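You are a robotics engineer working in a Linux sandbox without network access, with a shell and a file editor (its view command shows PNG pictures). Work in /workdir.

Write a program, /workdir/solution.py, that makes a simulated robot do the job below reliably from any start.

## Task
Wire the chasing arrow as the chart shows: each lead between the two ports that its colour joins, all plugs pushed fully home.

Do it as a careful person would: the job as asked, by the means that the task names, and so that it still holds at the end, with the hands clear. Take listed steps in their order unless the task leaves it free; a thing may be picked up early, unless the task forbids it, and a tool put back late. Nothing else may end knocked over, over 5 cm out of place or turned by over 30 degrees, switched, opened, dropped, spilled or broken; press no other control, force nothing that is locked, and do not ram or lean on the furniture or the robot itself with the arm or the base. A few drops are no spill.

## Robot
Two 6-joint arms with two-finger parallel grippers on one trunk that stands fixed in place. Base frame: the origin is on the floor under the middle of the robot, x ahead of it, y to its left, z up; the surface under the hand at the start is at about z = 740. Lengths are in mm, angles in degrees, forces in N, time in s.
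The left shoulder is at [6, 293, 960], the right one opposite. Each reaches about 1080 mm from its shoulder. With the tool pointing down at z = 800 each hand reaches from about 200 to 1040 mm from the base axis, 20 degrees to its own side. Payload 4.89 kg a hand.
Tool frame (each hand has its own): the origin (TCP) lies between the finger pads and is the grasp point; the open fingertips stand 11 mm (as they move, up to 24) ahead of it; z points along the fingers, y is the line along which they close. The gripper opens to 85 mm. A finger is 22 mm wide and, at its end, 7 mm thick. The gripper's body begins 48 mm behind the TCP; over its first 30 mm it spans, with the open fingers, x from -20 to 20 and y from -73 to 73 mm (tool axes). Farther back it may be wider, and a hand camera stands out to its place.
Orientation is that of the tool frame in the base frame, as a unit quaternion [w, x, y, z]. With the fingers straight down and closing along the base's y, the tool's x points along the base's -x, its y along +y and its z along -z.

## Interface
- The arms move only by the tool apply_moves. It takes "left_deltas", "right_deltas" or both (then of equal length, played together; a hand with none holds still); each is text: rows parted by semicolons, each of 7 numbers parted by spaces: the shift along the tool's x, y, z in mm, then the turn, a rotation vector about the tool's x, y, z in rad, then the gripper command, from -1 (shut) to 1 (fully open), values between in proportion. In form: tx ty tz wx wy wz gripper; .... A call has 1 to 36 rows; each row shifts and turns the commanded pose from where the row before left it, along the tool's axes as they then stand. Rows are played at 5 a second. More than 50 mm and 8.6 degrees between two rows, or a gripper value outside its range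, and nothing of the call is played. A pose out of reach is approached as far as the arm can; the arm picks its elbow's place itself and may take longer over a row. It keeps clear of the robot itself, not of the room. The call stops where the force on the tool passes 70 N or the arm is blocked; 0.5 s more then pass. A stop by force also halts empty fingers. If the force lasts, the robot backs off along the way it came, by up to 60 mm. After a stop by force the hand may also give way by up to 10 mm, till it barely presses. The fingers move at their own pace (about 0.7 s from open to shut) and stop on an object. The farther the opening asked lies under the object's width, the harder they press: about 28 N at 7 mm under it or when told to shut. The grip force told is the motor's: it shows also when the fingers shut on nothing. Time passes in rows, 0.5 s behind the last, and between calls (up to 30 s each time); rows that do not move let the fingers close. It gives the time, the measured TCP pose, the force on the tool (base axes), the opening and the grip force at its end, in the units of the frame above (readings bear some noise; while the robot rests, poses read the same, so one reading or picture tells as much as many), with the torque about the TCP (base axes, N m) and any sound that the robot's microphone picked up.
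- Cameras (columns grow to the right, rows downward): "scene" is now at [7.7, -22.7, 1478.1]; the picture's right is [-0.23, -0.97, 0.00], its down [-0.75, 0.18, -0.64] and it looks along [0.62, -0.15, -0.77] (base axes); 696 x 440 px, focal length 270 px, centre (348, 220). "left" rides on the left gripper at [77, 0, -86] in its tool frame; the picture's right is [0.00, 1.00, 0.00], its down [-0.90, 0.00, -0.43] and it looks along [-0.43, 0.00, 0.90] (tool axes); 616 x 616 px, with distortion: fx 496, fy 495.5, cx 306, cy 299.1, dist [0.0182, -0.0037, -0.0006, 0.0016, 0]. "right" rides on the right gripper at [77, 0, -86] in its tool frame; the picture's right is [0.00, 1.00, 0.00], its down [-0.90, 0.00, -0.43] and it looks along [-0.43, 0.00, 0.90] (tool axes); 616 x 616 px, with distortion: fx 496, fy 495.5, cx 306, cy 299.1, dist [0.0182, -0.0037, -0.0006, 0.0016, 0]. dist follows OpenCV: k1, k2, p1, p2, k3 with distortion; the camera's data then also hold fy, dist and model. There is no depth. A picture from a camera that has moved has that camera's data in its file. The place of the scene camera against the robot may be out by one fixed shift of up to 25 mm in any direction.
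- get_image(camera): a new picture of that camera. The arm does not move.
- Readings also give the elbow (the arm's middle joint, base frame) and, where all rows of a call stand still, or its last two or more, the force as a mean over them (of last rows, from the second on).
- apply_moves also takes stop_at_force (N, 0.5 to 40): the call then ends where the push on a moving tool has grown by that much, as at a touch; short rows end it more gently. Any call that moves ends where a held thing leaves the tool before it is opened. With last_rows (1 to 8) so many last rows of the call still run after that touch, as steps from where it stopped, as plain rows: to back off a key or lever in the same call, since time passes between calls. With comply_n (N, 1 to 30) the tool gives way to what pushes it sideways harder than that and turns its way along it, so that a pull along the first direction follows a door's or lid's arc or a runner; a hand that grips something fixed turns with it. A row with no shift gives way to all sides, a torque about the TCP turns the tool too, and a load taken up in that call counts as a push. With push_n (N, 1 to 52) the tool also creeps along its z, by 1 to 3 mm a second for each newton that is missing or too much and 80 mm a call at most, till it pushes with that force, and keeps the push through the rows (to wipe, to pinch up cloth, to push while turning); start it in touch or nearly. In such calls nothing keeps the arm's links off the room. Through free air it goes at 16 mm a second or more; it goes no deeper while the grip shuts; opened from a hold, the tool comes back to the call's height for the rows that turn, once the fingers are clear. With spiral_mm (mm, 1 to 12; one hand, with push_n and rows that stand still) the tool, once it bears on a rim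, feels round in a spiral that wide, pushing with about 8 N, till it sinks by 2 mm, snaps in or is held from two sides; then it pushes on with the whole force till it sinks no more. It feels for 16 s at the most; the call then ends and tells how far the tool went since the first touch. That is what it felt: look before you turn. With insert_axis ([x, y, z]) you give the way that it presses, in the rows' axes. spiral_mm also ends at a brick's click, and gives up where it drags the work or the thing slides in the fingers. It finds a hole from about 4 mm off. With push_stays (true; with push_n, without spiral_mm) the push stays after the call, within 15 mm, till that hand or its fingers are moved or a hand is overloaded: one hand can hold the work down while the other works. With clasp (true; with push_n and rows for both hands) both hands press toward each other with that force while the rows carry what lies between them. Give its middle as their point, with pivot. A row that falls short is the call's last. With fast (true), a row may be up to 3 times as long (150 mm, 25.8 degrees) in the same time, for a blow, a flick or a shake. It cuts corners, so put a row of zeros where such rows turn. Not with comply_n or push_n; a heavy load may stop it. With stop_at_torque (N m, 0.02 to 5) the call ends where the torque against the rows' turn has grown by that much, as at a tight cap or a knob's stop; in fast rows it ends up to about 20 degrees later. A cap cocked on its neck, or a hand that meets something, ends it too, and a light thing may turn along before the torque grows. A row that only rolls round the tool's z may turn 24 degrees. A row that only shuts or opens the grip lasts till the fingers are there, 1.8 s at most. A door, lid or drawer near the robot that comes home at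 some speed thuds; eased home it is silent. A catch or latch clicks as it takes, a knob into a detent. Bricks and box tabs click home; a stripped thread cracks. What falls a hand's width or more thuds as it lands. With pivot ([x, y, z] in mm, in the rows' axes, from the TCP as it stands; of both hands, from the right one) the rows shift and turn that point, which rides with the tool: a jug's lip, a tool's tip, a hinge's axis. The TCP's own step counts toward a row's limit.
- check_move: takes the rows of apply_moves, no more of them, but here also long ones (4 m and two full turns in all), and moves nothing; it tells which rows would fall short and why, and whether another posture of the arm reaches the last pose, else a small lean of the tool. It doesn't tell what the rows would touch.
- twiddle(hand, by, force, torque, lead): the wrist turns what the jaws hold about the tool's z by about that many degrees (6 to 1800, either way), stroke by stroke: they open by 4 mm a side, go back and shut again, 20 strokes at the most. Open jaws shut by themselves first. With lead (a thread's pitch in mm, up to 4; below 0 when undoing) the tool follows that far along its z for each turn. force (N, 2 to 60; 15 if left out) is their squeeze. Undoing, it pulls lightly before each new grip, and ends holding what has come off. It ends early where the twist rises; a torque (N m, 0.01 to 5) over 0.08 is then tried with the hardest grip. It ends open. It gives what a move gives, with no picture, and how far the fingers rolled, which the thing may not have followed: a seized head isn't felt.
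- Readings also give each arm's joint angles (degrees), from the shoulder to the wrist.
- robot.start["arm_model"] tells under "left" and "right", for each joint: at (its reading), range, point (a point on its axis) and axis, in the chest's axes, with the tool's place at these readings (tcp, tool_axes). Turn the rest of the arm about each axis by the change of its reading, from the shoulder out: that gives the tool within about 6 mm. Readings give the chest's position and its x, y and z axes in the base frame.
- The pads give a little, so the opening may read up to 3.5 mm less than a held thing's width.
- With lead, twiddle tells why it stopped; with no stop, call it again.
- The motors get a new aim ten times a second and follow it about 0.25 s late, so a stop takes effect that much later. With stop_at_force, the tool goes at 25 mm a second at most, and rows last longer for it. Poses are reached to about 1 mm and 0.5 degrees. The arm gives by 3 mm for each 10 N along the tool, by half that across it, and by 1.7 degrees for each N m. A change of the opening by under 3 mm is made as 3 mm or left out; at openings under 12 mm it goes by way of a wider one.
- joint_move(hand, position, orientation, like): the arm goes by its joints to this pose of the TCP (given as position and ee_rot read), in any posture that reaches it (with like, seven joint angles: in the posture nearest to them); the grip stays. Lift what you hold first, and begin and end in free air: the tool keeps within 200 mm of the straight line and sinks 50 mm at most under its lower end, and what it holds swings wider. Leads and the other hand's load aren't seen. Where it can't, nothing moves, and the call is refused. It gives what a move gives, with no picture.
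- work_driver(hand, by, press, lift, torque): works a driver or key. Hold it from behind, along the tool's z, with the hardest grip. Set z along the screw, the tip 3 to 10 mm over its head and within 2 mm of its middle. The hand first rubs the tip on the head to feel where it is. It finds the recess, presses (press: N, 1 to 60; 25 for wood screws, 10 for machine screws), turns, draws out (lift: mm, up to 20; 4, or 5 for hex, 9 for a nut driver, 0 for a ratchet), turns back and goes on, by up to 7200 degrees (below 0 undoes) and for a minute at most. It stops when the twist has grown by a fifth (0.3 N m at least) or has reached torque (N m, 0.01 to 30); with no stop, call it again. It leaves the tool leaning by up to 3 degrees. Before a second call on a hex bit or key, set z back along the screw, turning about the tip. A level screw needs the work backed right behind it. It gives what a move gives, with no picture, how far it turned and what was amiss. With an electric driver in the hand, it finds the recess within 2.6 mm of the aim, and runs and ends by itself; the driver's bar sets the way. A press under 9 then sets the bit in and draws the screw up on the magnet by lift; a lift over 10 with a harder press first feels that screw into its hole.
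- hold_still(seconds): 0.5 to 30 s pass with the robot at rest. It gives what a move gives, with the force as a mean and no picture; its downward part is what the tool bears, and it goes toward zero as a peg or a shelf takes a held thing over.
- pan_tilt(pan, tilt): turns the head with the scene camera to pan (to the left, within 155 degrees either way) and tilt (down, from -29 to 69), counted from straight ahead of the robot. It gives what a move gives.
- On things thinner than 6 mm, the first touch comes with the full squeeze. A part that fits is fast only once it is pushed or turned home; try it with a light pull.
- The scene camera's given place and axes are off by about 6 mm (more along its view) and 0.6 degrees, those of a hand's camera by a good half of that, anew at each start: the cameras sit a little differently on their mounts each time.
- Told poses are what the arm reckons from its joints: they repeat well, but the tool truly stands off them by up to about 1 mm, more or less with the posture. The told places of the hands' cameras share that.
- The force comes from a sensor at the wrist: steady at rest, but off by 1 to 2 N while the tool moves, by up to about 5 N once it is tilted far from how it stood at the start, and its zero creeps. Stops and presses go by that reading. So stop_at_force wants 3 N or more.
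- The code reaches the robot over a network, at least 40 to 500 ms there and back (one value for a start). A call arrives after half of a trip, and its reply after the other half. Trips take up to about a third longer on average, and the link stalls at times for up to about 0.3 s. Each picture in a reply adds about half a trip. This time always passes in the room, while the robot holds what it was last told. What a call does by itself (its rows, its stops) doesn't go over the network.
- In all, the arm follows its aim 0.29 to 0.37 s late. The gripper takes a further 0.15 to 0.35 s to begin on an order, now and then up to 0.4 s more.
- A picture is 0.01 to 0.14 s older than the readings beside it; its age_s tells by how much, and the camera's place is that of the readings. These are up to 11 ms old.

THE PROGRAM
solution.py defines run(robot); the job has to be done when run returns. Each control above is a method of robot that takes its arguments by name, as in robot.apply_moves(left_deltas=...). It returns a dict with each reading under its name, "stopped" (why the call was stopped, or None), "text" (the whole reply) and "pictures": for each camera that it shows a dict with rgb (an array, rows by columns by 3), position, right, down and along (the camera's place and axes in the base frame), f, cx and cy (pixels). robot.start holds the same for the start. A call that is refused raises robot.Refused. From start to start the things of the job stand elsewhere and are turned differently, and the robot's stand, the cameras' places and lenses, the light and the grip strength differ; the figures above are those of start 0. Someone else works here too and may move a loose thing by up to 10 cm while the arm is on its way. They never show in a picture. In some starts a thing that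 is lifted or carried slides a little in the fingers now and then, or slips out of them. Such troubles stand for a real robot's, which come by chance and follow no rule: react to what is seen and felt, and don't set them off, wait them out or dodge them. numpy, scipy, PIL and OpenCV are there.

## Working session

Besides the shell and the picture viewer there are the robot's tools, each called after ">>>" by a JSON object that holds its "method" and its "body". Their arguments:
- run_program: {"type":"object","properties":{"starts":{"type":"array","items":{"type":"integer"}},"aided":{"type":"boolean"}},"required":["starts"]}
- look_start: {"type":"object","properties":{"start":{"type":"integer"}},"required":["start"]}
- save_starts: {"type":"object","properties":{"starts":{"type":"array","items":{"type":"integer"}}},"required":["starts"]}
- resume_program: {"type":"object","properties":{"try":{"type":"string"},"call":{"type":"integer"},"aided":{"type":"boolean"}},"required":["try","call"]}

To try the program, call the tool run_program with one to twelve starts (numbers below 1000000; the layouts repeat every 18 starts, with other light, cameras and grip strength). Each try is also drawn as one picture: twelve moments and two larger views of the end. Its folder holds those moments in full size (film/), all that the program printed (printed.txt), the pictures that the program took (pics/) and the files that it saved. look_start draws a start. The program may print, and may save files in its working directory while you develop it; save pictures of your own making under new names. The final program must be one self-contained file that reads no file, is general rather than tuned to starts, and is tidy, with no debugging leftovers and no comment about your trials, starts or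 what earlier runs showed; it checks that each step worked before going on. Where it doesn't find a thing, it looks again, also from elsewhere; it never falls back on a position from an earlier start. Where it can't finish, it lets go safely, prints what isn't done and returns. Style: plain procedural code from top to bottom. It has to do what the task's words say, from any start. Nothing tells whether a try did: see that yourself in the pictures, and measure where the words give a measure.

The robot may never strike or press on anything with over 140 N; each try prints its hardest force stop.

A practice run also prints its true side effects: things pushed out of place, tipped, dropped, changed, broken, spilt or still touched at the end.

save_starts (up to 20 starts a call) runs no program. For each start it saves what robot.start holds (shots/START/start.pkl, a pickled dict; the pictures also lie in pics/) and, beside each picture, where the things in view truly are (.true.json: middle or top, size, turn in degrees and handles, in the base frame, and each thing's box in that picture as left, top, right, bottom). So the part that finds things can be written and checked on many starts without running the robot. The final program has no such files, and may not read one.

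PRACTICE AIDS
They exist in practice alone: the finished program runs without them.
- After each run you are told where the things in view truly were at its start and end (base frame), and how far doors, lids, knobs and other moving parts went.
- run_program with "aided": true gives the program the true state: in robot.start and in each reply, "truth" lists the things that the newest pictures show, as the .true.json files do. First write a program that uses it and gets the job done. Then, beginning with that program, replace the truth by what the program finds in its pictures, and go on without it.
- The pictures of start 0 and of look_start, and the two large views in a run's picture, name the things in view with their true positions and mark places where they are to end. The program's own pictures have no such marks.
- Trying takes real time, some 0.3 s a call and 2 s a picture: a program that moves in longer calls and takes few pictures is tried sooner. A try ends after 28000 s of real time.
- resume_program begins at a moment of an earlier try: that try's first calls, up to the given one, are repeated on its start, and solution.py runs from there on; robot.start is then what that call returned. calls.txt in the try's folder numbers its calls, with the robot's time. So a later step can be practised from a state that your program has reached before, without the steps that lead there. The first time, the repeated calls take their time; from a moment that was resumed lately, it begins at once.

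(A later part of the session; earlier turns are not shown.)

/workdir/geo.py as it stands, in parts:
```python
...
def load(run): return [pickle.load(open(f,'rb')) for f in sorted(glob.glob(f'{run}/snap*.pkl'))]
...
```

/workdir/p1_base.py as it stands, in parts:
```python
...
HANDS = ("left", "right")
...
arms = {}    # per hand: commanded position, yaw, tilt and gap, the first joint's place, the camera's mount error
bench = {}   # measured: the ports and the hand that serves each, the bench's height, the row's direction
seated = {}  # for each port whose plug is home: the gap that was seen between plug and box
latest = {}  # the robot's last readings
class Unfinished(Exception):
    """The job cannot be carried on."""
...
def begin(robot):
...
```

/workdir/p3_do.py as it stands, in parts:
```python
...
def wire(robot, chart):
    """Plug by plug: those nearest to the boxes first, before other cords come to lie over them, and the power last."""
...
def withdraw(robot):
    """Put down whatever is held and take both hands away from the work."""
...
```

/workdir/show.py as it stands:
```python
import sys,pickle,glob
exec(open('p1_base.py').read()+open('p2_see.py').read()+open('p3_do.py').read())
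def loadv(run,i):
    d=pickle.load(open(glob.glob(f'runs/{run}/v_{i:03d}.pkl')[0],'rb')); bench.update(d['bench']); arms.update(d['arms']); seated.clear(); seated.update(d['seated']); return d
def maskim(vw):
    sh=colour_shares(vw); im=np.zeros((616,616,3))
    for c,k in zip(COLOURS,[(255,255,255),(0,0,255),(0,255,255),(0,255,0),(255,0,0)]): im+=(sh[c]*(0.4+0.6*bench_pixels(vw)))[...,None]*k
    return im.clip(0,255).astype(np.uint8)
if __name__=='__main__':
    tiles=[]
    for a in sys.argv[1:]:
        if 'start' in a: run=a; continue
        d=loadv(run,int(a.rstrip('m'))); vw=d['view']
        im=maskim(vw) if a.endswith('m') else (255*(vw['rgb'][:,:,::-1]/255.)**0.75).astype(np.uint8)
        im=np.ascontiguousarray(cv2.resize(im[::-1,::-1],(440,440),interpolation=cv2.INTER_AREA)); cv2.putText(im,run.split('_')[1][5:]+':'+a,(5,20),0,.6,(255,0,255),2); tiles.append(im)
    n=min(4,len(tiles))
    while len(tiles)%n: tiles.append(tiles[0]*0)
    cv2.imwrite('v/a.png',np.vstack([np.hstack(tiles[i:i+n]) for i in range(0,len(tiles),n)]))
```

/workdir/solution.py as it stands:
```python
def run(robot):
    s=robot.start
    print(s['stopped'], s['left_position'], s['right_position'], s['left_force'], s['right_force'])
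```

>>> {"method": "resume_program", "body": {"try": "027_start14406", "call": 58}}

```text
start 14406: the program ran to its end; ended at 99 s after 0 calls; force stops 1, the hardest at 70 N; side effects: none; picture: runs/030_start14406/film.png
truly, at the start (base frame, mm): yellow lead middle [537.0, -178.0, 742.0]; yellow plug middle [471.0, 70.0, 746.0], turned 15.0 degrees; yellow plug middle [603.0, -425.0, 746.0], turned -165.0 degrees; blue lead middle [731.0, -350.0, 744.0]; blue plug middle [763.0, -104.0, 746.0], turned 11.0 degrees; blue plug middle [706.0, -599.0, 746.0], turned -177.0 degrees; red lead middle [789.0, -281.0, 742.0]; red plug middle [773.0, -25.0, 746.0], turned 4.0 degrees; red plug middle [807.0, -536.0, 746.0], turned -177.0 degrees; green lead middle [725.0, -205.0, 742.0]; green plug middle [706.0, 50.0, 746.0], turned 4.0 degrees; green plug middle [742.0, -460.0, 746.0], turned 178.0 degrees; black lead middle [571.0, 174.0, 742.0]; black plug middle [665.0, 213.0, 746.0], turned -94.0 degrees; black plug middle [658.0, 123.0, 746.0], turned -94.0 degrees
truly, at the end (base frame, mm): yellow lead middle [537.0, -178.0, 742.0]; yellow plug middle [471.0, 70.0, 746.0], turned 15.0 degrees; yellow plug middle [603.0, -425.0, 746.0], turned -165.0 degrees; blue lead middle [724.0, -348.0, 744.0]; blue plug middle [763.0, -97.0, 746.0], turned 1.0 degrees; blue plug middle [706.0, -600.0, 746.0], turned -176.0 degrees; red lead middle [726.0, -295.0, 744.0]; red plug middle [776.0, -47.0, 746.0], turned 1.0 degrees; red plug middle [658.0, -538.0, 746.0], turned -180.0 degrees; green lead middle [725.0, -205.0, 742.0]; green plug middle [706.0, 50.0, 746.0], turned 4.0 degrees; green plug middle [742.0, -460.0, 746.0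], turned 178.0 degrees; black lead middle [571.0, 174.0, 742.0]; black plug middle [665.0, 213.0, 746.0], turned -94.0 degrees; black plug middle [658.0, 123.0, 746.0], turned -94.0 degrees; wiring chart middle [989.0, 50.0, 873.0], turned -90.0 degrees
None [775.1, -56.3, 848.0] [664.1, -360.9, 1201.4] [0.1, 0.7, 0.5] [-0.1, 0.4, 0.5]
```

```bash
cd /workdir && python3 show.py 028_start5401 35 35m 38 && grep -n "v3[5-9] \|v4[0-4] " runs/028_start5401/log.txt | cut -c1-170; ls runs/030_start14406/film | head -20
```

```text
43:414 #185 v35 find_holds l green u,v [-182.4, -93.83] yaw 95 m 0.91 cov 0 -> []
44:419 #188 v37 survey 2 views, 7/7 plugs, worst 0.93
45:425 #190 v38 find_holds l green u,v [-182.77, -93.93] yaw 95 m 0.90 cov 0 -> []
46:431 #193 v40 survey 2 views, 7/7 plugs, worst 0.93
47:437 #195 v41 find_holds l blue u,v [-194.85, -66.9] yaw 91 m 0.96 cov 0 -> ['B', 85, 110, 'pin', 165, 190, 215, 'R60', 'R100', 'R140', 'R180']
48:448 #199 v41 take left s=B True tip 5.2 gap 12.1 F 42.4
49:448 #199 v41 clear_spot [-238.0, -56.0]
50:464 #207 v43 survey 2 views, 7/7 plugs, worst 0.93
51:470 #209 v44 find_holds r blue u,v [-197.09, -566.71] yaw -91 m 0.97 cov 0 -> ['SQ', 'B', 'B', 'B', 45, 70, 95, 120, 'pin', 145, 170, 195, 'R60', 'R100', 'R140', 'R180
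52:482 #213 v44 take right s=SQ True tip 2.7 gap 12.1 F 41.7
00_0s.png
01_7s.png
02_18s.png
03_23s.png
04_34s.png
05_40s.png
06_51s.png
07_56s.png
08_72s.png
09_79s.png
10_94s.png
11_99s.png
```

View /workdir/v/a.png

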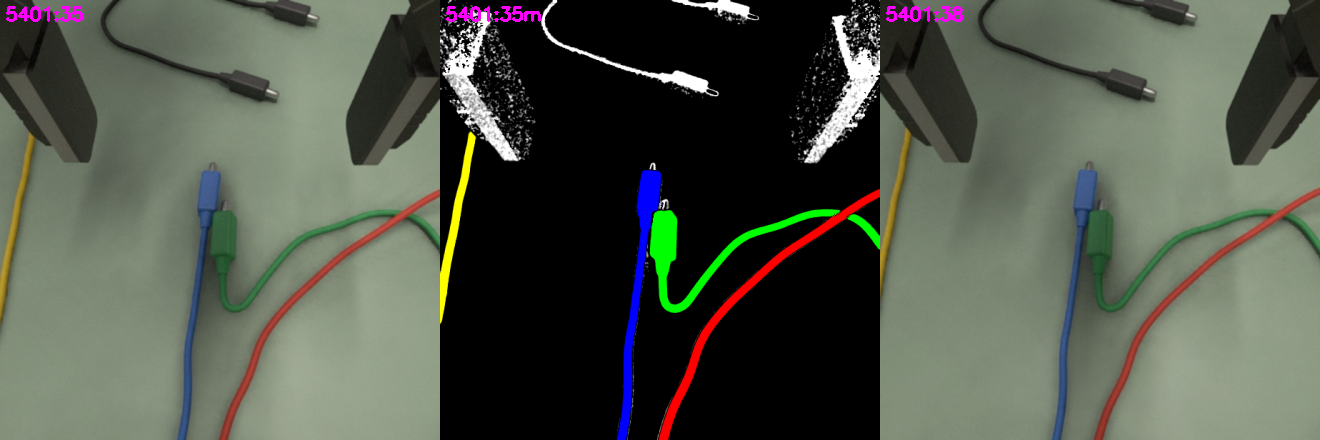

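```bash
cd /workdir && sed -n '40,45p' runs/027_start14406/calls.txt | tr '\n' ';'; grep -n "find_holds\| take \|clear_spot\|look_at" runs/028_start5401/log.txt | head -24 | cut -d' ' -f3- | cut -c1-100
```

```text
40 58.8 s apply_moves;41 59.0 s get_image;42 59.3 s get_image;43 63.4 s apply_moves;44 63.6 s get_image;45 66.2 s apply_moves;v2 find_holds r green u,v [-13.41, -600.89] yaw -98 m 0.97 cov 0 -> ['B', 'pin', 305, 330, 'K0', 'K4
v2 take right s=B True tip 1.4 gap 12.1 F 41.5
v2 clear_spot [-80.0, -600.0]
v5 find_holds l red u,v [-57.8, 40.19] yaw 92 m 0.97 cov 0 -> ['SQ', 'B', 'B', 'B', 45, 'pin', 'K0',
v5 take left s=SQ True tip 3.4 gap 12.1 F 41.4
v7 look_at_port ('1', 'red') -0.81 true [751.0, 50.0, 768.0] -90.0 90 port [764.5, 50.2, 768.2]
v16 find_holds r green u,v [-79.35, -601.63] yaw -103 m 0.97 cov 0 -> ['SQ', 'B', 'B', 'B', 45, 70, 
v16 take right s=SQ True tip 2.5 gap 12.1 F 42.1
v18 look_at_port ('A', 'green') 0.03 true [751.0, -205.0, 768.0] -90.0 90 port [764.5, -205.6, 768.7
v21 find_holds l green u,v [-93.15, -32.61] yaw 157 m 0.96 cov 0 -> ['B', 'B', 'B', 'pin', 205, 230,
v21 take left s=B True tip 0.8 gap 12.1 F 41.8
v21 clear_spot [-146.0, -52.0]
v24 find_holds r red u,v [-65.32, -462.52] yaw -104 m 0.97 cov 0 -> ['SQ', 'B', 'B', 'B', 'pin', 'K4
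v24 take right s=B True tip 1.6 gap 12.1 F 41.7
v24 clear_spot [-110.0, -452.0]
v27 find_holds r red u,v [-109.77, -453.04] yaw -107 m 0.97 cov 0 -> ['SQ', 'B', 'B', 'B', 45, 70, 9
v27 take right s=SQ True tip 2.6 gap 12.1 F 42.0
v29 look_at_port ('B', 'red') -0.78 true [751.0, -265.0, 768.0] -90.0 90 port [764.6, -265.7, 768.8]
v32 find_holds l green u,v [-158.66, -45.44] yaw 141 m 0.94 cov 0 -> ['B', 45, 70, 'pin', 265, 290, 
v32 take left s=B True tip 2.1 gap 12.1 F 42.1
v32 clear_spot [-102.0, -136.0]
v35 find_holds l green u,v [-182.4, -93.83] yaw 95 m 0.91 cov 0 -> []
v38 find_holds l green u,v [-182.77, -93.93] yaw 95 m 0.90 cov 0 -> []
v41 find_holds l blue u,v [-194.85, -66.9] yaw 91 m 0.96 cov 0 -> ['B', 85, 110, 'pin', 165, 190, 21
```

>>> {"method": "resume_program", "body": {"try": "027_start14406", "call": 43}}

```text
start 14406: the program ran to its end; ended at 63 s after 0 calls; force stops 1, the hardest at 70 N; side effects: none; picture: runs/031_start14406/film.png
truly, at the start (base frame, mm): yellow lead middle [537.0, -178.0, 742.0]; yellow plug middle [471.0, 70.0, 746.0], turned 15.0 degrees; yellow plug middle [603.0, -425.0, 746.0], turned -165.0 degrees; blue lead middle [731.0, -350.0, 744.0]; blue plug middle [763.0, -104.0, 746.0], turned 11.0 degrees; blue plug middle [706.0, -599.0, 746.0], turned -177.0 degrees; red lead middle [789.0, -281.0, 742.0]; red plug middle [773.0, -25.0, 746.0], turned 4.0 degrees; red plug middle [807.0, -536.0, 746.0], turned -177.0 degrees; green lead middle [725.0, -205.0, 742.0]; green plug middle [706.0, 50.0, 746.0], turned 4.0 degrees; green plug middle [742.0, -460.0, 746.0], turned 178.0 degrees; black lead middle [571.0, 174.0, 742.0]; black plug middle [665.0, 213.0, 746.0], turned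 -94.0 degrees; black plug middle [658.0, 123.0, 746.0], turned -94.0 degrees
truly, at the end (base frame, mm): yellow lead middle [537.0, -178.0, 742.0]; yellow plug middle [471.0, 70.0, 746.0], turned 15.0 degrees; yellow plug middle [603.0, -425.0, 746.0], turned -165.0 degrees; blue lead middle [731.0, -350.0, 744.0]; blue plug middle [763.0, -104.0, 746.0], turned 11.0 degrees; blue plug middle [706.0, -599.0, 746.0], turned -177.0 degrees; red lead middle [789.0, -281.0, 742.0]; red plug middle [773.0, -25.0, 746.0], turned 4.0 degrees; red plug middle [807.0, -536.0, 746.0], turned -177.0 degrees; green lead middle [725.0, -205.0, 742.0]; green plug middle [706.0, 50.0, 746.0], turned 4.0 degrees; green plug middle [742.0, -460.0, 746.0], turned 178.0 degrees; black lead middle [571.0, 174.0, 742.0]; black plug middle [665.0, 213.0, 746.0], turned -94.0 degrees; black plug middle [658.0, 123.0, 746.0], turned -94.0 degrees
stopped in row 12 (right hand): the force on the tool passed its limit at 70 N (the readings are from after the stop); the commanded pose is now the measured one [665.7, 154.8, 1199.5] [789.7, -512.4, 883.7] [0.3, 0.2, -0.3] [0.1, 0.1, 0.5]
```

```bash
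cd /workdir && cat > pic2call.py <<'EOF'
import sys,glob
run=sys.argv[1]
pics=sorted({int(f.split('/')[-1].split('_')[0]) for f in glob.glob(f'runs/{run}/pics/*.png')})[1:]
gets=[int(l.split()[0]) for l in open(f'runs/{run}/calls.txt') if 'get_image' in l]
print(len(pics),len(gets)); m=dict(zip(pics,gets))
print({p:m.get(int(p)) for p in sys.argv[2:]})
EOF
python3 pic2call.py 027_start5401 152 168 271 381 485 684
cat > x4.py <<'EOF'

def _resume(robot, state, ports):
    begin(robot)
    d=pickle.load(open(state,'rb')); bench.update(d['bench'])
    for h in HANDS:
        arms[h]['mount']=d['arms'][h]['mount']; arms[h]['gap']=85.0 if latest[h+'_finger_gap']>80 else 22.0
    seated.update(dict.fromkeys(ports,0.3))
    wire(robot,bench['chart']); withdraw(robot)
_N=[0]
_hp=handle_plug
def handle_plug(*a):
    _N[0]+=1
    if _N[0]>_MAX: raise Unfinished('enough')
    return _hp(*a)
def _run(robot):
    try: _resume(robot,_STATE,_PORTS)
    except Unfinished as e: print(e)
EOF
(cat p1_base.py p2_see.py p3_do.py dev2.py x4.py; echo "_STATE='/workdir/runs/028_start5401/v_005.pkl'; _PORTS=['1','A','B']; _MAX=5") > solution.py
```

```text
190 190
{'152': 122, '168': 136, '271': 229, '381': 331, '485': 430, '684': 622}
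```

>>> {"method": "resume_program", "body": {"try": "027_start5401", "call": 331, "aided": true}}

```text
start 5401: the program ran to its end; ended at 942 s after 81 calls; force stops 0; side effects: none; picture: runs/032_start5401/film.png
truly, at the start (base frame, mm): yellow lead middle [473.0, -105.0, 742.0]; yellow plug middle [429.0, 147.0, 746.0], turned 10.0 degrees; yellow plug middle [518.0, -357.0, 746.0], turned -170.0 degrees; blue lead middle [568.0, -219.0, 742.0]; blue plug middle [570.0, 38.0, 746.0], turned 0.0 degrees; blue plug middle [567.0, -475.0, 746.0], turned 179.0 degrees; red lead middle [733.0, -106.0, 743.0]; red plug middle [707.0, 145.0, 746.0], turned 3.0 degrees; red plug middle [701.0, -345.0, 747.0], turned 148.0 degrees; green lead middle [724.0, -244.0, 742.0]; green plug middle [684.0, 7.0, 746.0], turned 6.0 degrees; green plug middle [751.0, -495.0, 746.0], turned 171.0 degrees; black lead middle [515.0, 203.0, 742.0]; black plug middle [615.0, 217.0, 746.0], turned -108.0 degrees; black plug middle [587.0, 131.0, 746.0], turned -108.0 degrees; wiring chart middle [949.0, 140.0, 873.0], turned -90.0 degrees
truly, at the end (base frame, mm): yellow lead middle [470.0, -105.0, 742.0]; yellow plug middle [429.0, 147.0, 746.0], turned 10.0 degrees; yellow plug middle [517.0, -357.0, 746.0], turned -166.0 degrees; blue lead middle [594.0, -205.0, 747.0]; blue plug middle [751.0, -58.0, 768.0], turned -90.0 degrees; blue plug middle [566.0, -445.0, 746.0], turned -176.0 degrees; red lead middle [645.0, -102.0, 751.0]; red plug middle [751.0, 50.0, 768.0], turned -89.0 degrees; red plug middle [751.0, -265.0, 768.0], turned -90.0 degrees; green lead middle [612.0, -156.0, 751.0]; green plug middle [662.0, -111.0, 750.0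], turned -62.0 degrees; green plug middle [751.0, -205.0, 768.0], turned -90.0 degrees; black lead middle [515.0, 203.0, 742.0]; black plug middle [615.0, 217.0, 746.0], turned -108.0 degrees; black plug middle [587.0, 131.0, 746.0], turned -108.0 degrees
enough
end 940.2 calls 81 4
```

```bash
cd /workdir && grep -v "survey\|STOP" runs/032_start5401/log.txt | cut -d' ' -f3- | cut -c1-150; python3 - <<'EOF'
import pickle
for i in (2,5,8):
    d=pickle.load(open(f'/workdir/runs/032_start5401/v_{i:03d}.pkl','rb'))
    print([{k:t[k] for k in t if k in('centre','yaw','tilt','size')} for t in d['truth'] if t['name']=='green plug'])
EOF
```

```text
v2 find_holds l green u,v [-88.09, -191.81] yaw 38 m 0.81 cov 0 -> ['SQ', 'B', 'B', 'B', 45, 70, 'pin', 170, 260, 365, 'R60', 'R100', 'R140', 'R180']
v2 take left s=SQ False tip 3.0 gap 16.7 F 0.0
v5 find_holds l green u,v [-88.89, -192.28] yaw 38 m 0.81 cov 0 -> ['SQ', 'B', 'B', 'B', 45, 70, 'pin', 170, 260, 365, 'R60', 'R100', 'R140', 'R180']
v5 take left s=SQ False tip 3.1 gap 16.7 F 0.1
v8 find_holds l green u,v [-90.11, -192.95] yaw 38 m 0.81 cov 0 -> ['SQ', 'B', 'B', 'B', 45, 70, 'pin', 165, 260, 365, 'R60', 'R100', 'R140', 'R180']
v8 take left s=B False tip 2.3 gap 16.7 F 0.1
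v11 find_holds l green u,v [-92.06, -193.75] yaw 37 m 0.80 cov 0 -> ['SQ', 'B', 'B', 'B', 45, 70, 'pin', 165, 255, 365, 'R60', 'R100', 'R140', 'R180']
v11 take left s=B False tip 1.5 gap 16.7 F 0.0
v14 find_holds l blue u,v [-194.52, -67.33] yaw 90 m 0.97 cov 0 -> ['SQ', 'B', 'B', 'B', 45, 70, 95, 'pin', 140, 260, 285, 'R60', 'R100', 'R140', 'R18
v14 take left s=SQ True tip 2.7 gap 12.1 F 42.1
v15 sits_well [0.0, 1.0] True true ahead 5.4 side 0.1 drop 20.9 (exp 20.7) tilt 90 dyaw -0
v15 press True snap depth 1.0 F [9, 12, 16, 19, 26]
v16 look_at_port ('4', 'blue') 0.12 true [751.0, -58.0, 768.0] -90.0 90 port [764.6, -57.8, 768.0]
[{'centre': [676.0, -87.0, 748.0], 'size': [12.0, 12.0, 46.0], 'yaw': -55.0, 'tilt': 90}, {'centre': [751.0, -205.0, 768.0], 'size': [12.0, 12.0, 46.0], 'yaw': -90.0, 'tilt': 90}]
[{'centre': [675.0, -88.0, 749.0], 'size': [12.0, 12.0, 46.0], 'yaw': -54.0, 'tilt': 90}, {'centre': [751.0, -205.0, 768.0], 'size': [12.0, 12.0, 46.0], 'yaw': -90.0, 'tilt': 90}]
[{'centre': [674.0, -88.0, 749.0], 'size': [12.0, 12.0, 46.0], 'yaw': -54.0, 'tilt': 90}, {'centre': [751.0, -205.0, 768.0], 'size': [12.0, 12.0, 46.0], 'yaw': -90.0, 'tilt': 90}]
```

```bash
cd /workdir && wc -l p1_base.py p2_see.py p3_do.py && cat p1_base.py
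```

```text
  408 p1_base.py
  231 p2_see.py
  438 p3_do.py
 1077 total
"""Wire the chasing arrow as its chart shows.

The hand cameras find the ports, are calibrated on them and read the chart. Then each plug is
found on the bench, taken from above, carried to its port, pushed home and checked.
Lengths are in mm, angles in degrees, forces in N.
"""
import cv2
import numpy as np
from scipy import ndimage
from scipy.optimize import least_squares, minimize
from scipy.spatial.transform import Rotation

HANDS = ("left", "right")
COLOURS = ("black", "red", "yellow", "green", "blue")
PORTS = ("OUT", "IN", "1", "2", "3", "4", "A", "B", "C", "D")  # from left to right
BOX_PORTS = {"power": ("OUT",), "flasher": ("IN", "1", "2", "3", "4"), "arrow": ("A", "B", "C", "D")}
PORT_PITCH = {"flasher": (0, 55, 91, 127, 163), "arrow": (0, 60, 120, 180)}
# The boxes, their tabs, the sign and the chart: port, near and far side, right and left end, bottom and top.
FIXTURES = (("OUT", 0, 70, -40, 60, 0, 60), ("IN", 0, 70, -190, 30, 0, 60), ("A", 0, 70, -230, 50, 0, 60),
            ("OUT", 25, 45, -62, 82, 0, 5), ("IN", 25, 45, -212, 52, 0, 5), ("A", 25, 45, -252, 72, 0, 5),
            ("A", 27, 70, -230, 50, 0, 192), ("IN", 80, 250, -210, 210, 0, 265))
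TINTS = {"black": (0.14, 0.13), "red": (1.0, 0.05), "yellow": (0.31, -0.84), "green": (-0.52, -0.33),
         "blue": (-0.27, 0.66)}  # log(red / green) and log(blue / green), less those of the bench
MAP_AHEAD = np.arange(-470.0, 76.0)  # the bench's map in steps of 1 mm, from the IN port
MAP_LEFT = np.arange(-770.0, 351.0)

BENCH_Z = 740.0     # nominal; the ports give the measured height
PORT_HEIGHT = 28.0  # of a port's middle above the bench
HOLE_RADIUS = 3.2
HALF_LENGTH = 13.7  # of a plug's square body
HALF_WIDTH = 6.0
PIN_LENGTH = 9.2
CONE_LENGTH = 9.5

REACH = 905.0       # from an arm's first joint, with the fingers down near the bench
MAX_YAW = 135.0
FINGERTIP = 24.0    # ahead of the TCP when the fingers are nearly shut
GRIP_BACK = 6.0     # a plug is held this far behind its middle, so that the fingers stay off the box
LEAN = 6.0          # and with the hand leaning back this far, so that it stays off the sign's tubes
SHUT, CORD_GAP, PLUG_GAP, OPEN = 0.0, 16.0, 22.0, 85.0
ON_PLUG, ON_CORD, ON_PIN, ON_ANYTHING = (10.5, 13.5), (1.9, 4.9), (1.9, 8.0), (1.9, 20.0)  # openings that show a hold
UP = np.array([0.0, 0.0, 1.0])

arms = {}    # per hand: commanded position, yaw, tilt and gap, the first joint's place, the camera's mount error
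bench = {}   # measured: the ports and the hand that serves each, the bench's height, the row's direction
seated = {}  # for each port whose plug is home: the gap that was seen between plug and box
latest = {}  # the robot's last readings


class Unfinished(Exception):
    """The job cannot be carried on."""


# ---------------------------------------------------------------- moving

def heading(yaw):
    return np.array([np.cos(np.radians(yaw)), np.sin(np.radians(yaw)), 0.0])


def wrap(angle):
    return (angle + 180.0) % 360.0 - 180.0


def tool_axes(yaw, tilt):
    """Fingers down, leaning forward by tilt, with the hand camera looking toward yaw."""
    return Rotation.from_euler("ZY", [yaw, -tilt], degrees=True).as_matrix() @ np.diag([-1.0, 1.0, -1.0])


def measured(hand):
    w, x, y, z = latest[hand + "_ee_rot"]
    return np.array(latest[hand + "_position"], float), Rotation.from_quat([x, y, z, w]).as_matrix()


def adopt_measured(hand):
    """Take the measured pose as the commanded one."""
    arm = arms[hand]
    arm["at"], arm["axes"] = measured(hand)
    axes = arm["axes"]
    yaw = np.degrees(np.arctan2(-axes[0, 1], axes[1, 1]))
    arm["yaw"] += wrap(yaw - arm["yaw"])
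    arm["tilt"] = np.degrees(np.arctan2(axes[:, 2] @ heading(yaw), -axes[2, 2]))


def rows_to(hand, at, yaw, tilt, gap, count):
    arm = arms[hand]
    rows, before = [], arm["axes"]
    for share in np.arange(1, count + 1) / count:
        after = tool_axes(arm["yaw"] + share * (yaw - arm["yaw"]), arm["tilt"] + share * (tilt - arm["tilt"]))
        shift = before.T @ (at - arm["at"]) / count
        rows.append([*shift, *Rotation.from_matrix(before.T @ after).as_rotvec(), 2 * gap / OPEN - 1])
        before = after
    return rows


def as_text(rows):
    return "; ".join(" ".join(f"{value:.5f}" for value in row) for row in rows)


def move(robot, hand, at=None, yaw=None, tilt=None, gap=None, step=45.0, rest=0, **options):
    """Go in a straight line; what is left out stays as it is. True if the hand got there."""
    arm = arms[hand]
    at = arm["at"] if at is None else np.array(at, float)
    yaw = arm["yaw"] if yaw is None else yaw
    tilt = arm["tilt"] if tilt is None else tilt
    gap = arm["gap"] if gap is None else gap
    turn = np.hypot(yaw - arm["yaw"], tilt - arm["tilt"])
    count = int(np.ceil(max(1.0, np.linalg.norm(at - arm["at"]) / step, turn / 8.0)))
    rows = rows_to(hand, at, yaw, tilt, gap, count)
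    rows += [[0.0] * 6 + rows[-1][6:]] * rest
    start_yaw = arm["yaw"]
    arm.update(at=at, yaw=yaw, tilt=tilt, gap=gap, axes=tool_axes(yaw, tilt))
    for first in range(0, len(rows), 36):
        latest.update(robot.apply_moves(**{hand + "_deltas": as_text(rows[first:first + 36])}, **options))
        cut_short = latest["stopped"] or "out of reach" in latest["text"]
        if cut_short:
            break
    if cut_short or np.linalg.norm(measured(hand)[0] - at) > 12:
        arm["yaw"] = (start_yaw + yaw) / 2
        adopt_measured(hand)
        return False
    return True


def other_hand(hand):
    return "right" if hand == "left" else "left"


def spare_reach(hand, points):
    return REACH - np.linalg.norm((points - arms[hand]["base"])[..., :2], axis=-1)


def make_room(robot, hand, point):
    """Move the other hand outward if it is too near to a point that this hand goes to."""
    other, side = other_hand(hand), -1 if hand == "left" else 1
    missing = 240 - side * (arms[other]["at"][1] - point[1])
    if missing > 0:
        move(robot, other, arms[other]["at"] + [0, side * (missing + 30), 0])


def go_to_look(robot, hand, at, yaw, tilt, gap=OPEN):
    make_room(robot, hand, at)
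    move(robot, hand, at, yaw, tilt, gap, rest=1)
    adopt_measured(hand)
    return snap(robot, hand)


# ---------------------------------------------------------------- cameras

def with_mount(picture, mount):
    """The picture's camera, corrected by a shift and a turn in its own axes."""
    axes = np.array([picture["right"], picture["down"], picture["along"]], float).T
    matrix = np.array([[picture["f"], 0, picture["cx"]], [0, picture["fy"], picture["cy"]], [0, 0, 1.0]])
    return {"rgb": picture["rgb"], "picture": picture, "matrix": matrix, "dist": np.array(picture["dist"], float),
            "at": np.array(picture["position"], float) + axes @ mount[:3],
            "axes": axes @ Rotation.from_rotvec(mount[3:], degrees=True).as_matrix()}


def snap(robot, hand):
    view = with_mount(robot.get_image(camera=hand)["pictures"][hand], arms[hand]["mount"])
    view["tool"] = measured(hand)
    view["gap"] = latest[hand + "_finger_gap"]
    return view


def project(view, points):
    """Pixels of points (any shape ending in 3)."""
    local = (np.asarray(points, float) - view["at"]) @ view["axes"]
    depth = np.maximum(local[..., 2], 1e-3)
    x, y = np.clip(local[..., 0] / depth, -1.5, 1.5), np.clip(local[..., 1] / depth, -1.5, 1.5)
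    k1, k2, p1, p2, k3 = view["dist"]
    r2 = x * x + y * y
    radial = 1 + r2 * (k1 + r2 * (k2 + r2 * k3))
    u = x * radial + 2 * p1 * x * y + p2 * (r2 + 2 * x * x)
    v = y * radial + p1 * (r2 + 2 * y * y) + 2 * p2 * x * y
    matrix = view["matrix"]
    return np.stack([matrix[0, 0] * u + matrix[0, 2], matrix[1, 1] * v + matrix[1, 2]], -1)


def on_level(view, pixels, z):
    """Where the rays through the pixels meet the level z."""
    flat = cv2.undistortPoints(np.array(pixels, float).reshape(-1, 1, 2), view["matrix"], view["dist"])[:, 0]
    rays = np.c_[flat, np.ones(len(flat))] @ view["axes"].T
    return view["at"] + rays * ((z - view["at"][2]) / np.minimum(rays[:, 2], -1e-6))[:, None]


def sample(view, image, points):
    """The image's values at a grid of points; zero outside the picture."""
    pixels = project(view, points).astype(np.float32)
    return cv2.remap(image, pixels[..., 0], pixels[..., 1], cv2.INTER_LINEAR)


def grey(view):
    if "grey" not in view:
        view["grey"] = cv2.GaussianBlur(view["rgb"].astype(np.float32).mean(2), (0, 0), 0.6)
    return view["grey"]


# ---------------------------------------------------------------- ports and chart

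def ring_near(view, point, reach):
    """Look for a port's dark hole in its light ring around the point: its pixel and a score."""
    pitch, half = 0.2, 28
    span = np.arange(-half - int(reach / pitch), half + int(reach / pitch) + 1) * pitch
    points = point + span[None, :, None] * heading(bench["yaw"] + 90) + span[:, None, None] * UP
    patch = sample(view, grey(view), points)
    radius = np.hypot(*np.mgrid[-half:half + 1, -half:half + 1]) * pitch
    pattern = np.clip((radius - HOLE_RADIUS) * 0.8 + 0.5, 0, 1).astype(np.float32)
    inside = radius < half * pitch
    scores = np.nan_to_num(cv2.matchTemplate(patch, pattern, cv2.TM_CCOEFF_NORMED, mask=inside.astype(np.float32)),
                           nan=0.0, posinf=0.0, neginf=0.0)
    row, col = np.unravel_index(scores.argmax(), scores.shape)
    found = patch[row:row + 2 * half + 1, col:col + 2 * half + 1]
    clear = found[radius < 2].mean() < 0.7 * found[inside & (radius > 4.2)].mean() and found.min() > 0
    return project(view, points[row + half, col + half]), float(scores[row, col]) * clear


def find_rings(view):
    """All that looks like a port, placed at the ports' height: rows of x, y, z and score."""
    dark = cv2.GaussianBlur(grey(view), (0, 0), 1.3)
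    dark = 1 - dark / (cv2.GaussianBlur(grey(view), (0, 0), 3.5) + 3)
    rows, cols = np.nonzero((dark == ndimage.maximum_filter(dark, 5)) & (dark > 0.1))
    rings = []
    for point in on_level(view, np.c_[cols, rows], bench["z"] + PORT_HEIGHT):
        if np.linalg.norm(point - view["at"]) < 850:
            pixel, score = ring_near(view, point, 1.5)
            if score > 0.75:
                rings.append([*on_level(view, pixel, point[2])[0], score])
    return np.array(rings).reshape(-1, 4)


def match_row(rings, pitch):
    """The rings that stand in a row at the given distances, from left to right, or None."""
    best, best_score = None, 0.82
    shares = np.array(pitch)[:, None] / pitch[-1]
    for first in rings[:, :3]:
        for last in rings[:, :3]:
            span = last - first
            if abs(np.linalg.norm(span) / pitch[-1] - 1) > 0.05 or -span[1] < 0.85 * pitch[-1]:
                continue
            apart = np.linalg.norm((first + shares * span)[:, None] - rings[None, :, :3], axis=2)
            chosen = rings[apart.argmin(1)]
            if apart.min(1).max() < 3 and chosen[:, 3].mean() > best_score:
                best, best_score = chosen[:, :3], chosen[:, 3].mean()
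    return best


def set_row():
    """The row's direction and the bench's height, from the ports known so far."""
    points = np.array(list(bench["ports"].values()))
    bench["yaw"] = -np.degrees(np.arctan(np.polyfit(points[:, 1], points[:, 0], 1)[0]))
    bench["z"] = points[:, 2].mean() - PORT_HEIGHT


def beside(port, ahead, left, height):
    """A point placed from a port along the row's axes, at a height above the bench."""
    point = bench["ports"][port] + ahead * heading(bench["yaw"]) + left * heading(bench["yaw"] + 90)
    return np.array([point[0], point[1], bench["z"] + height])


def note_ports(view):
    """Add the boxes that this view shows to the known ports."""
    ports, rings = bench["ports"], find_rings(view)
    for box, pitch in PORT_PITCH.items():
        row = match_row(rings, pitch)
        if row is not None:
            ports.update(zip(BOX_PORTS[box], row))
    if "IN" in ports and len(rings):
        along = (ports["IN"] - ports["4"]) / np.linalg.norm(ports["IN"] - ports["4"])
        left = (rings[:, :3] - ports["IN"]) @ along
        off = np.linalg.norm(rings[:, :3] - ports["IN"] - left[:, None] * along, axis=1)
        scores = rings[:, 3] * (left > 70) * (left < 320) * (off < 12)
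        if scores.max() > 0.82:
            ports["OUT"] = rings[scores.argmax(), :3]


def find_ports(robot):
    """Look along the bench from a safe height until all three boxes are found."""
    needs = {"left": BOX_PORTS["power"] + BOX_PORTS["flasher"], "right": BOX_PORTS["arrow"]}
    lanes = {"left": (130, 280, 0), "right": (-330, -200, -460)}
    for hand in HANDS:
        move(robot, hand, [arms[hand]["at"][0], arms[hand]["at"][1], 1030], gap=OPEN)
    for hand in HANDS:
        for x, y in [(x, y) for x in (520, 620, 430) for y in lanes[hand]]:
            move(robot, hand, [x, y, 980], 0, 32, rest=1)
            note_ports(snap(robot, hand))
            if all(port in bench["ports"] for port in needs[hand]):
                break
        else:
            raise Unfinished("the boxes' ports were not found")
        move(robot, hand, [480, 250 if hand == "left" else -450, 1030], 0, 10)
    set_row()


def share_ports():
    """Give each port to a hand: the arrow's to the right one, the others to the left as far as it reaches well."""
    bench["hands"] = {}
    for port in PORTS:
        left, right = (spare_reach(hand, beside(port, -HALF_LENGTH - GRIP_BACK, 0, 0)) for hand in HANDS)
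        bench["hands"][port] = "left" if left > min(right, 15) and port not in BOX_PORTS["arrow"] else "right"


def adjust(views, names, mount):
    """Fit the camera's mount error and the named ports to the rings seen in the views."""
    points = np.array([bench["ports"][name] for name in names])
    for reach in (11, 3):
        seen = []
        for view in views:
            view = with_mount(view["picture"], mount)
            for index, point in enumerate(points):
                col, row = project(view, point)
                if 25 < col < 591 and 25 < row < 345:
                    pixel, score = ring_near(view, point, reach)
                    if score > 0.88:
                        seen.append((view["picture"], index, pixel))
        if not seen:
            return mount, points, np.zeros(len(names)), np.inf
        prior = points.ravel()

        def misses(x):
            errors = [project(with_mount(picture, x[:6]), x[6 + 3 * i:9 + 3 * i]) - pixel for picture, i, pixel in seen]
            return np.r_[np.ravel(errors), x[:3] / 30, x[3:6] / 3, (x[6:] - prior) / 300]

        fit = least_squares(misses, np.r_[mount, prior], loss="soft_l1", f_scale=0.5)
        mount, points = fit.x[:6], fit.x[6:].reshape(-1, 3)
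    counts = np.bincount([index for _, index, _ in seen], minlength=len(names))
    return mount, points, counts, np.median(np.abs(fit.fun[:2 * len(seen)]))


def calibrate(robot, hand):
    """Look at the hand's ports from several sides; this fixes both them and the camera's mount."""
    names = [port for port in PORTS if bench["hands"][port] == hand]
    middle = "C" if hand == "right" else names[len(names) // 2]
    poses = [(middle, -90, 15, 140, 0, 28), (middle, -65, -35, 145, 40, 20), (middle, -55, 15, 205, 0, 0),
             (middle, -65, 65, 145, -40, 20), (names[0], -60, -60, 170, 15, 8), (names[0], -150, -60, 130, 0, 42),
             (names[0], -85, -10, 140, -25, 25)]
    views = []
    for nudge in (0, 25, -25):
        for port, ahead, left, height, yaw, tilt in poses:
            views.append(go_to_look(robot, hand, beside(port, ahead, left + nudge, height), bench["yaw"] + yaw, tilt))
        mount, points, counts, error = adjust(views, names, arms[hand]["mount"])
        if counts.min() >= 3 and error < 0.5:
            arms[hand]["mount"] = mount
            bench["ports"].update(zip(names, points))
            return
    raise Unfinished(f"the {hand} camera could not measure its ports")


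def chart_strokes(view):
    """The colours of the chart's ten lines where they leave the ports, from left to right, or None."""
    lean = heading(bench["yaw"]) * 0.5 + UP * 0.866
    points = (beside("IN", 80, 0, 0) + np.arange(90, 320.0)[:, None, None] * lean
              - np.arange(-300, 300.0)[None, :, None] * heading(bench["yaw"] + 90))
    image = sample(view, cv2.GaussianBlur(view["rgb"].astype(np.float32), (0, 0), 0.6), points) + 4
    paper = np.percentile(image[:, 200:400].reshape(-1, 3), 70, axis=0)
    red, green, blue = np.moveaxis(image / paper, -1, 0)
    darkest = np.minimum(np.minimum(red, green), blue)
    level = ndimage.grey_closing(darkest, (1, 21))
    ink = (darkest < 0.62 * level) & (level > 0.6)
    votes = {}
    for row in range(len(ink)):
        labels, count = ndimage.label(ink[row])
        strokes = []
        for (run,) in ndimage.find_objects(labels):
            if run.stop - run.start >= 3:
                r, g, b = (channel[row, run].mean() for channel in (red, green, blue))
                if max(r, g, b) < 1.35 * min(r, g, b):
                    strokes.append("black")
                elif r > 0.9 * g and r > b:
                    strokes.append("red" if r - g > g - b else "yellow")
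                else:
                    strokes.append("green" if g > b else "blue")
        if sorted(strokes) == sorted(COLOURS * 2):
            votes[tuple(strokes)] = votes.get(tuple(strokes), 0) + 1
    best = max(votes, key=votes.get, default=None)
    return best if best and votes[best] >= max(6, 0.7 * sum(votes.values())) else None


def read_chart(robot):
    """For each colour, the two ports that it joins, the left one first."""
    for ahead, left, height, tilt in ((-130, 0, 350, 48), (-70, -50, 320, 50), (-70, 50, 320, 50), (-170, 0, 280, 58)):
        strokes = chart_strokes(go_to_look(robot, "left", beside("IN", ahead, left, height), bench["yaw"], tilt))
        if strokes:
            return {colour: [port for port, stroke in zip(PORTS, strokes) if stroke == colour] for colour in COLOURS}
    raise Unfinished("the chart could not be read")


def lookout(robot, hand):
    """Go to the place from which the hand's camera overlooks its half of the bench."""
    at = beside("OUT", -150, -40, 460) if hand == "left" else beside("C", -150, 10, 460)
    if np.linalg.norm(at - arms[hand]["at"]) > 10:
        move(robot, hand, at, bench["yaw"], -12, OPEN, rest=1)
        adopt_measured(hand)


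def to_lookouts(robot):
    for hand in sorted(HANDS, key=lambda hand: arms[hand]["at"][2]):
        lookout(robot, hand)


def begin(robot):
    for state in (bench, seated, latest):
        state.clear()
    latest.update(robot.start)
    bench.update(ports={}, z=BENCH_Z, yaw=0.0)
    for hand in HANDS:
        base = latest["chest position"] + np.array(latest["arm_model"][hand]["point"][0]) @ latest["chest axes"]
        arms[hand] = {"yaw": 0.0, "gap": OPEN, "base": base, "mount": np.zeros(6)}
        adopt_measured(hand)
```

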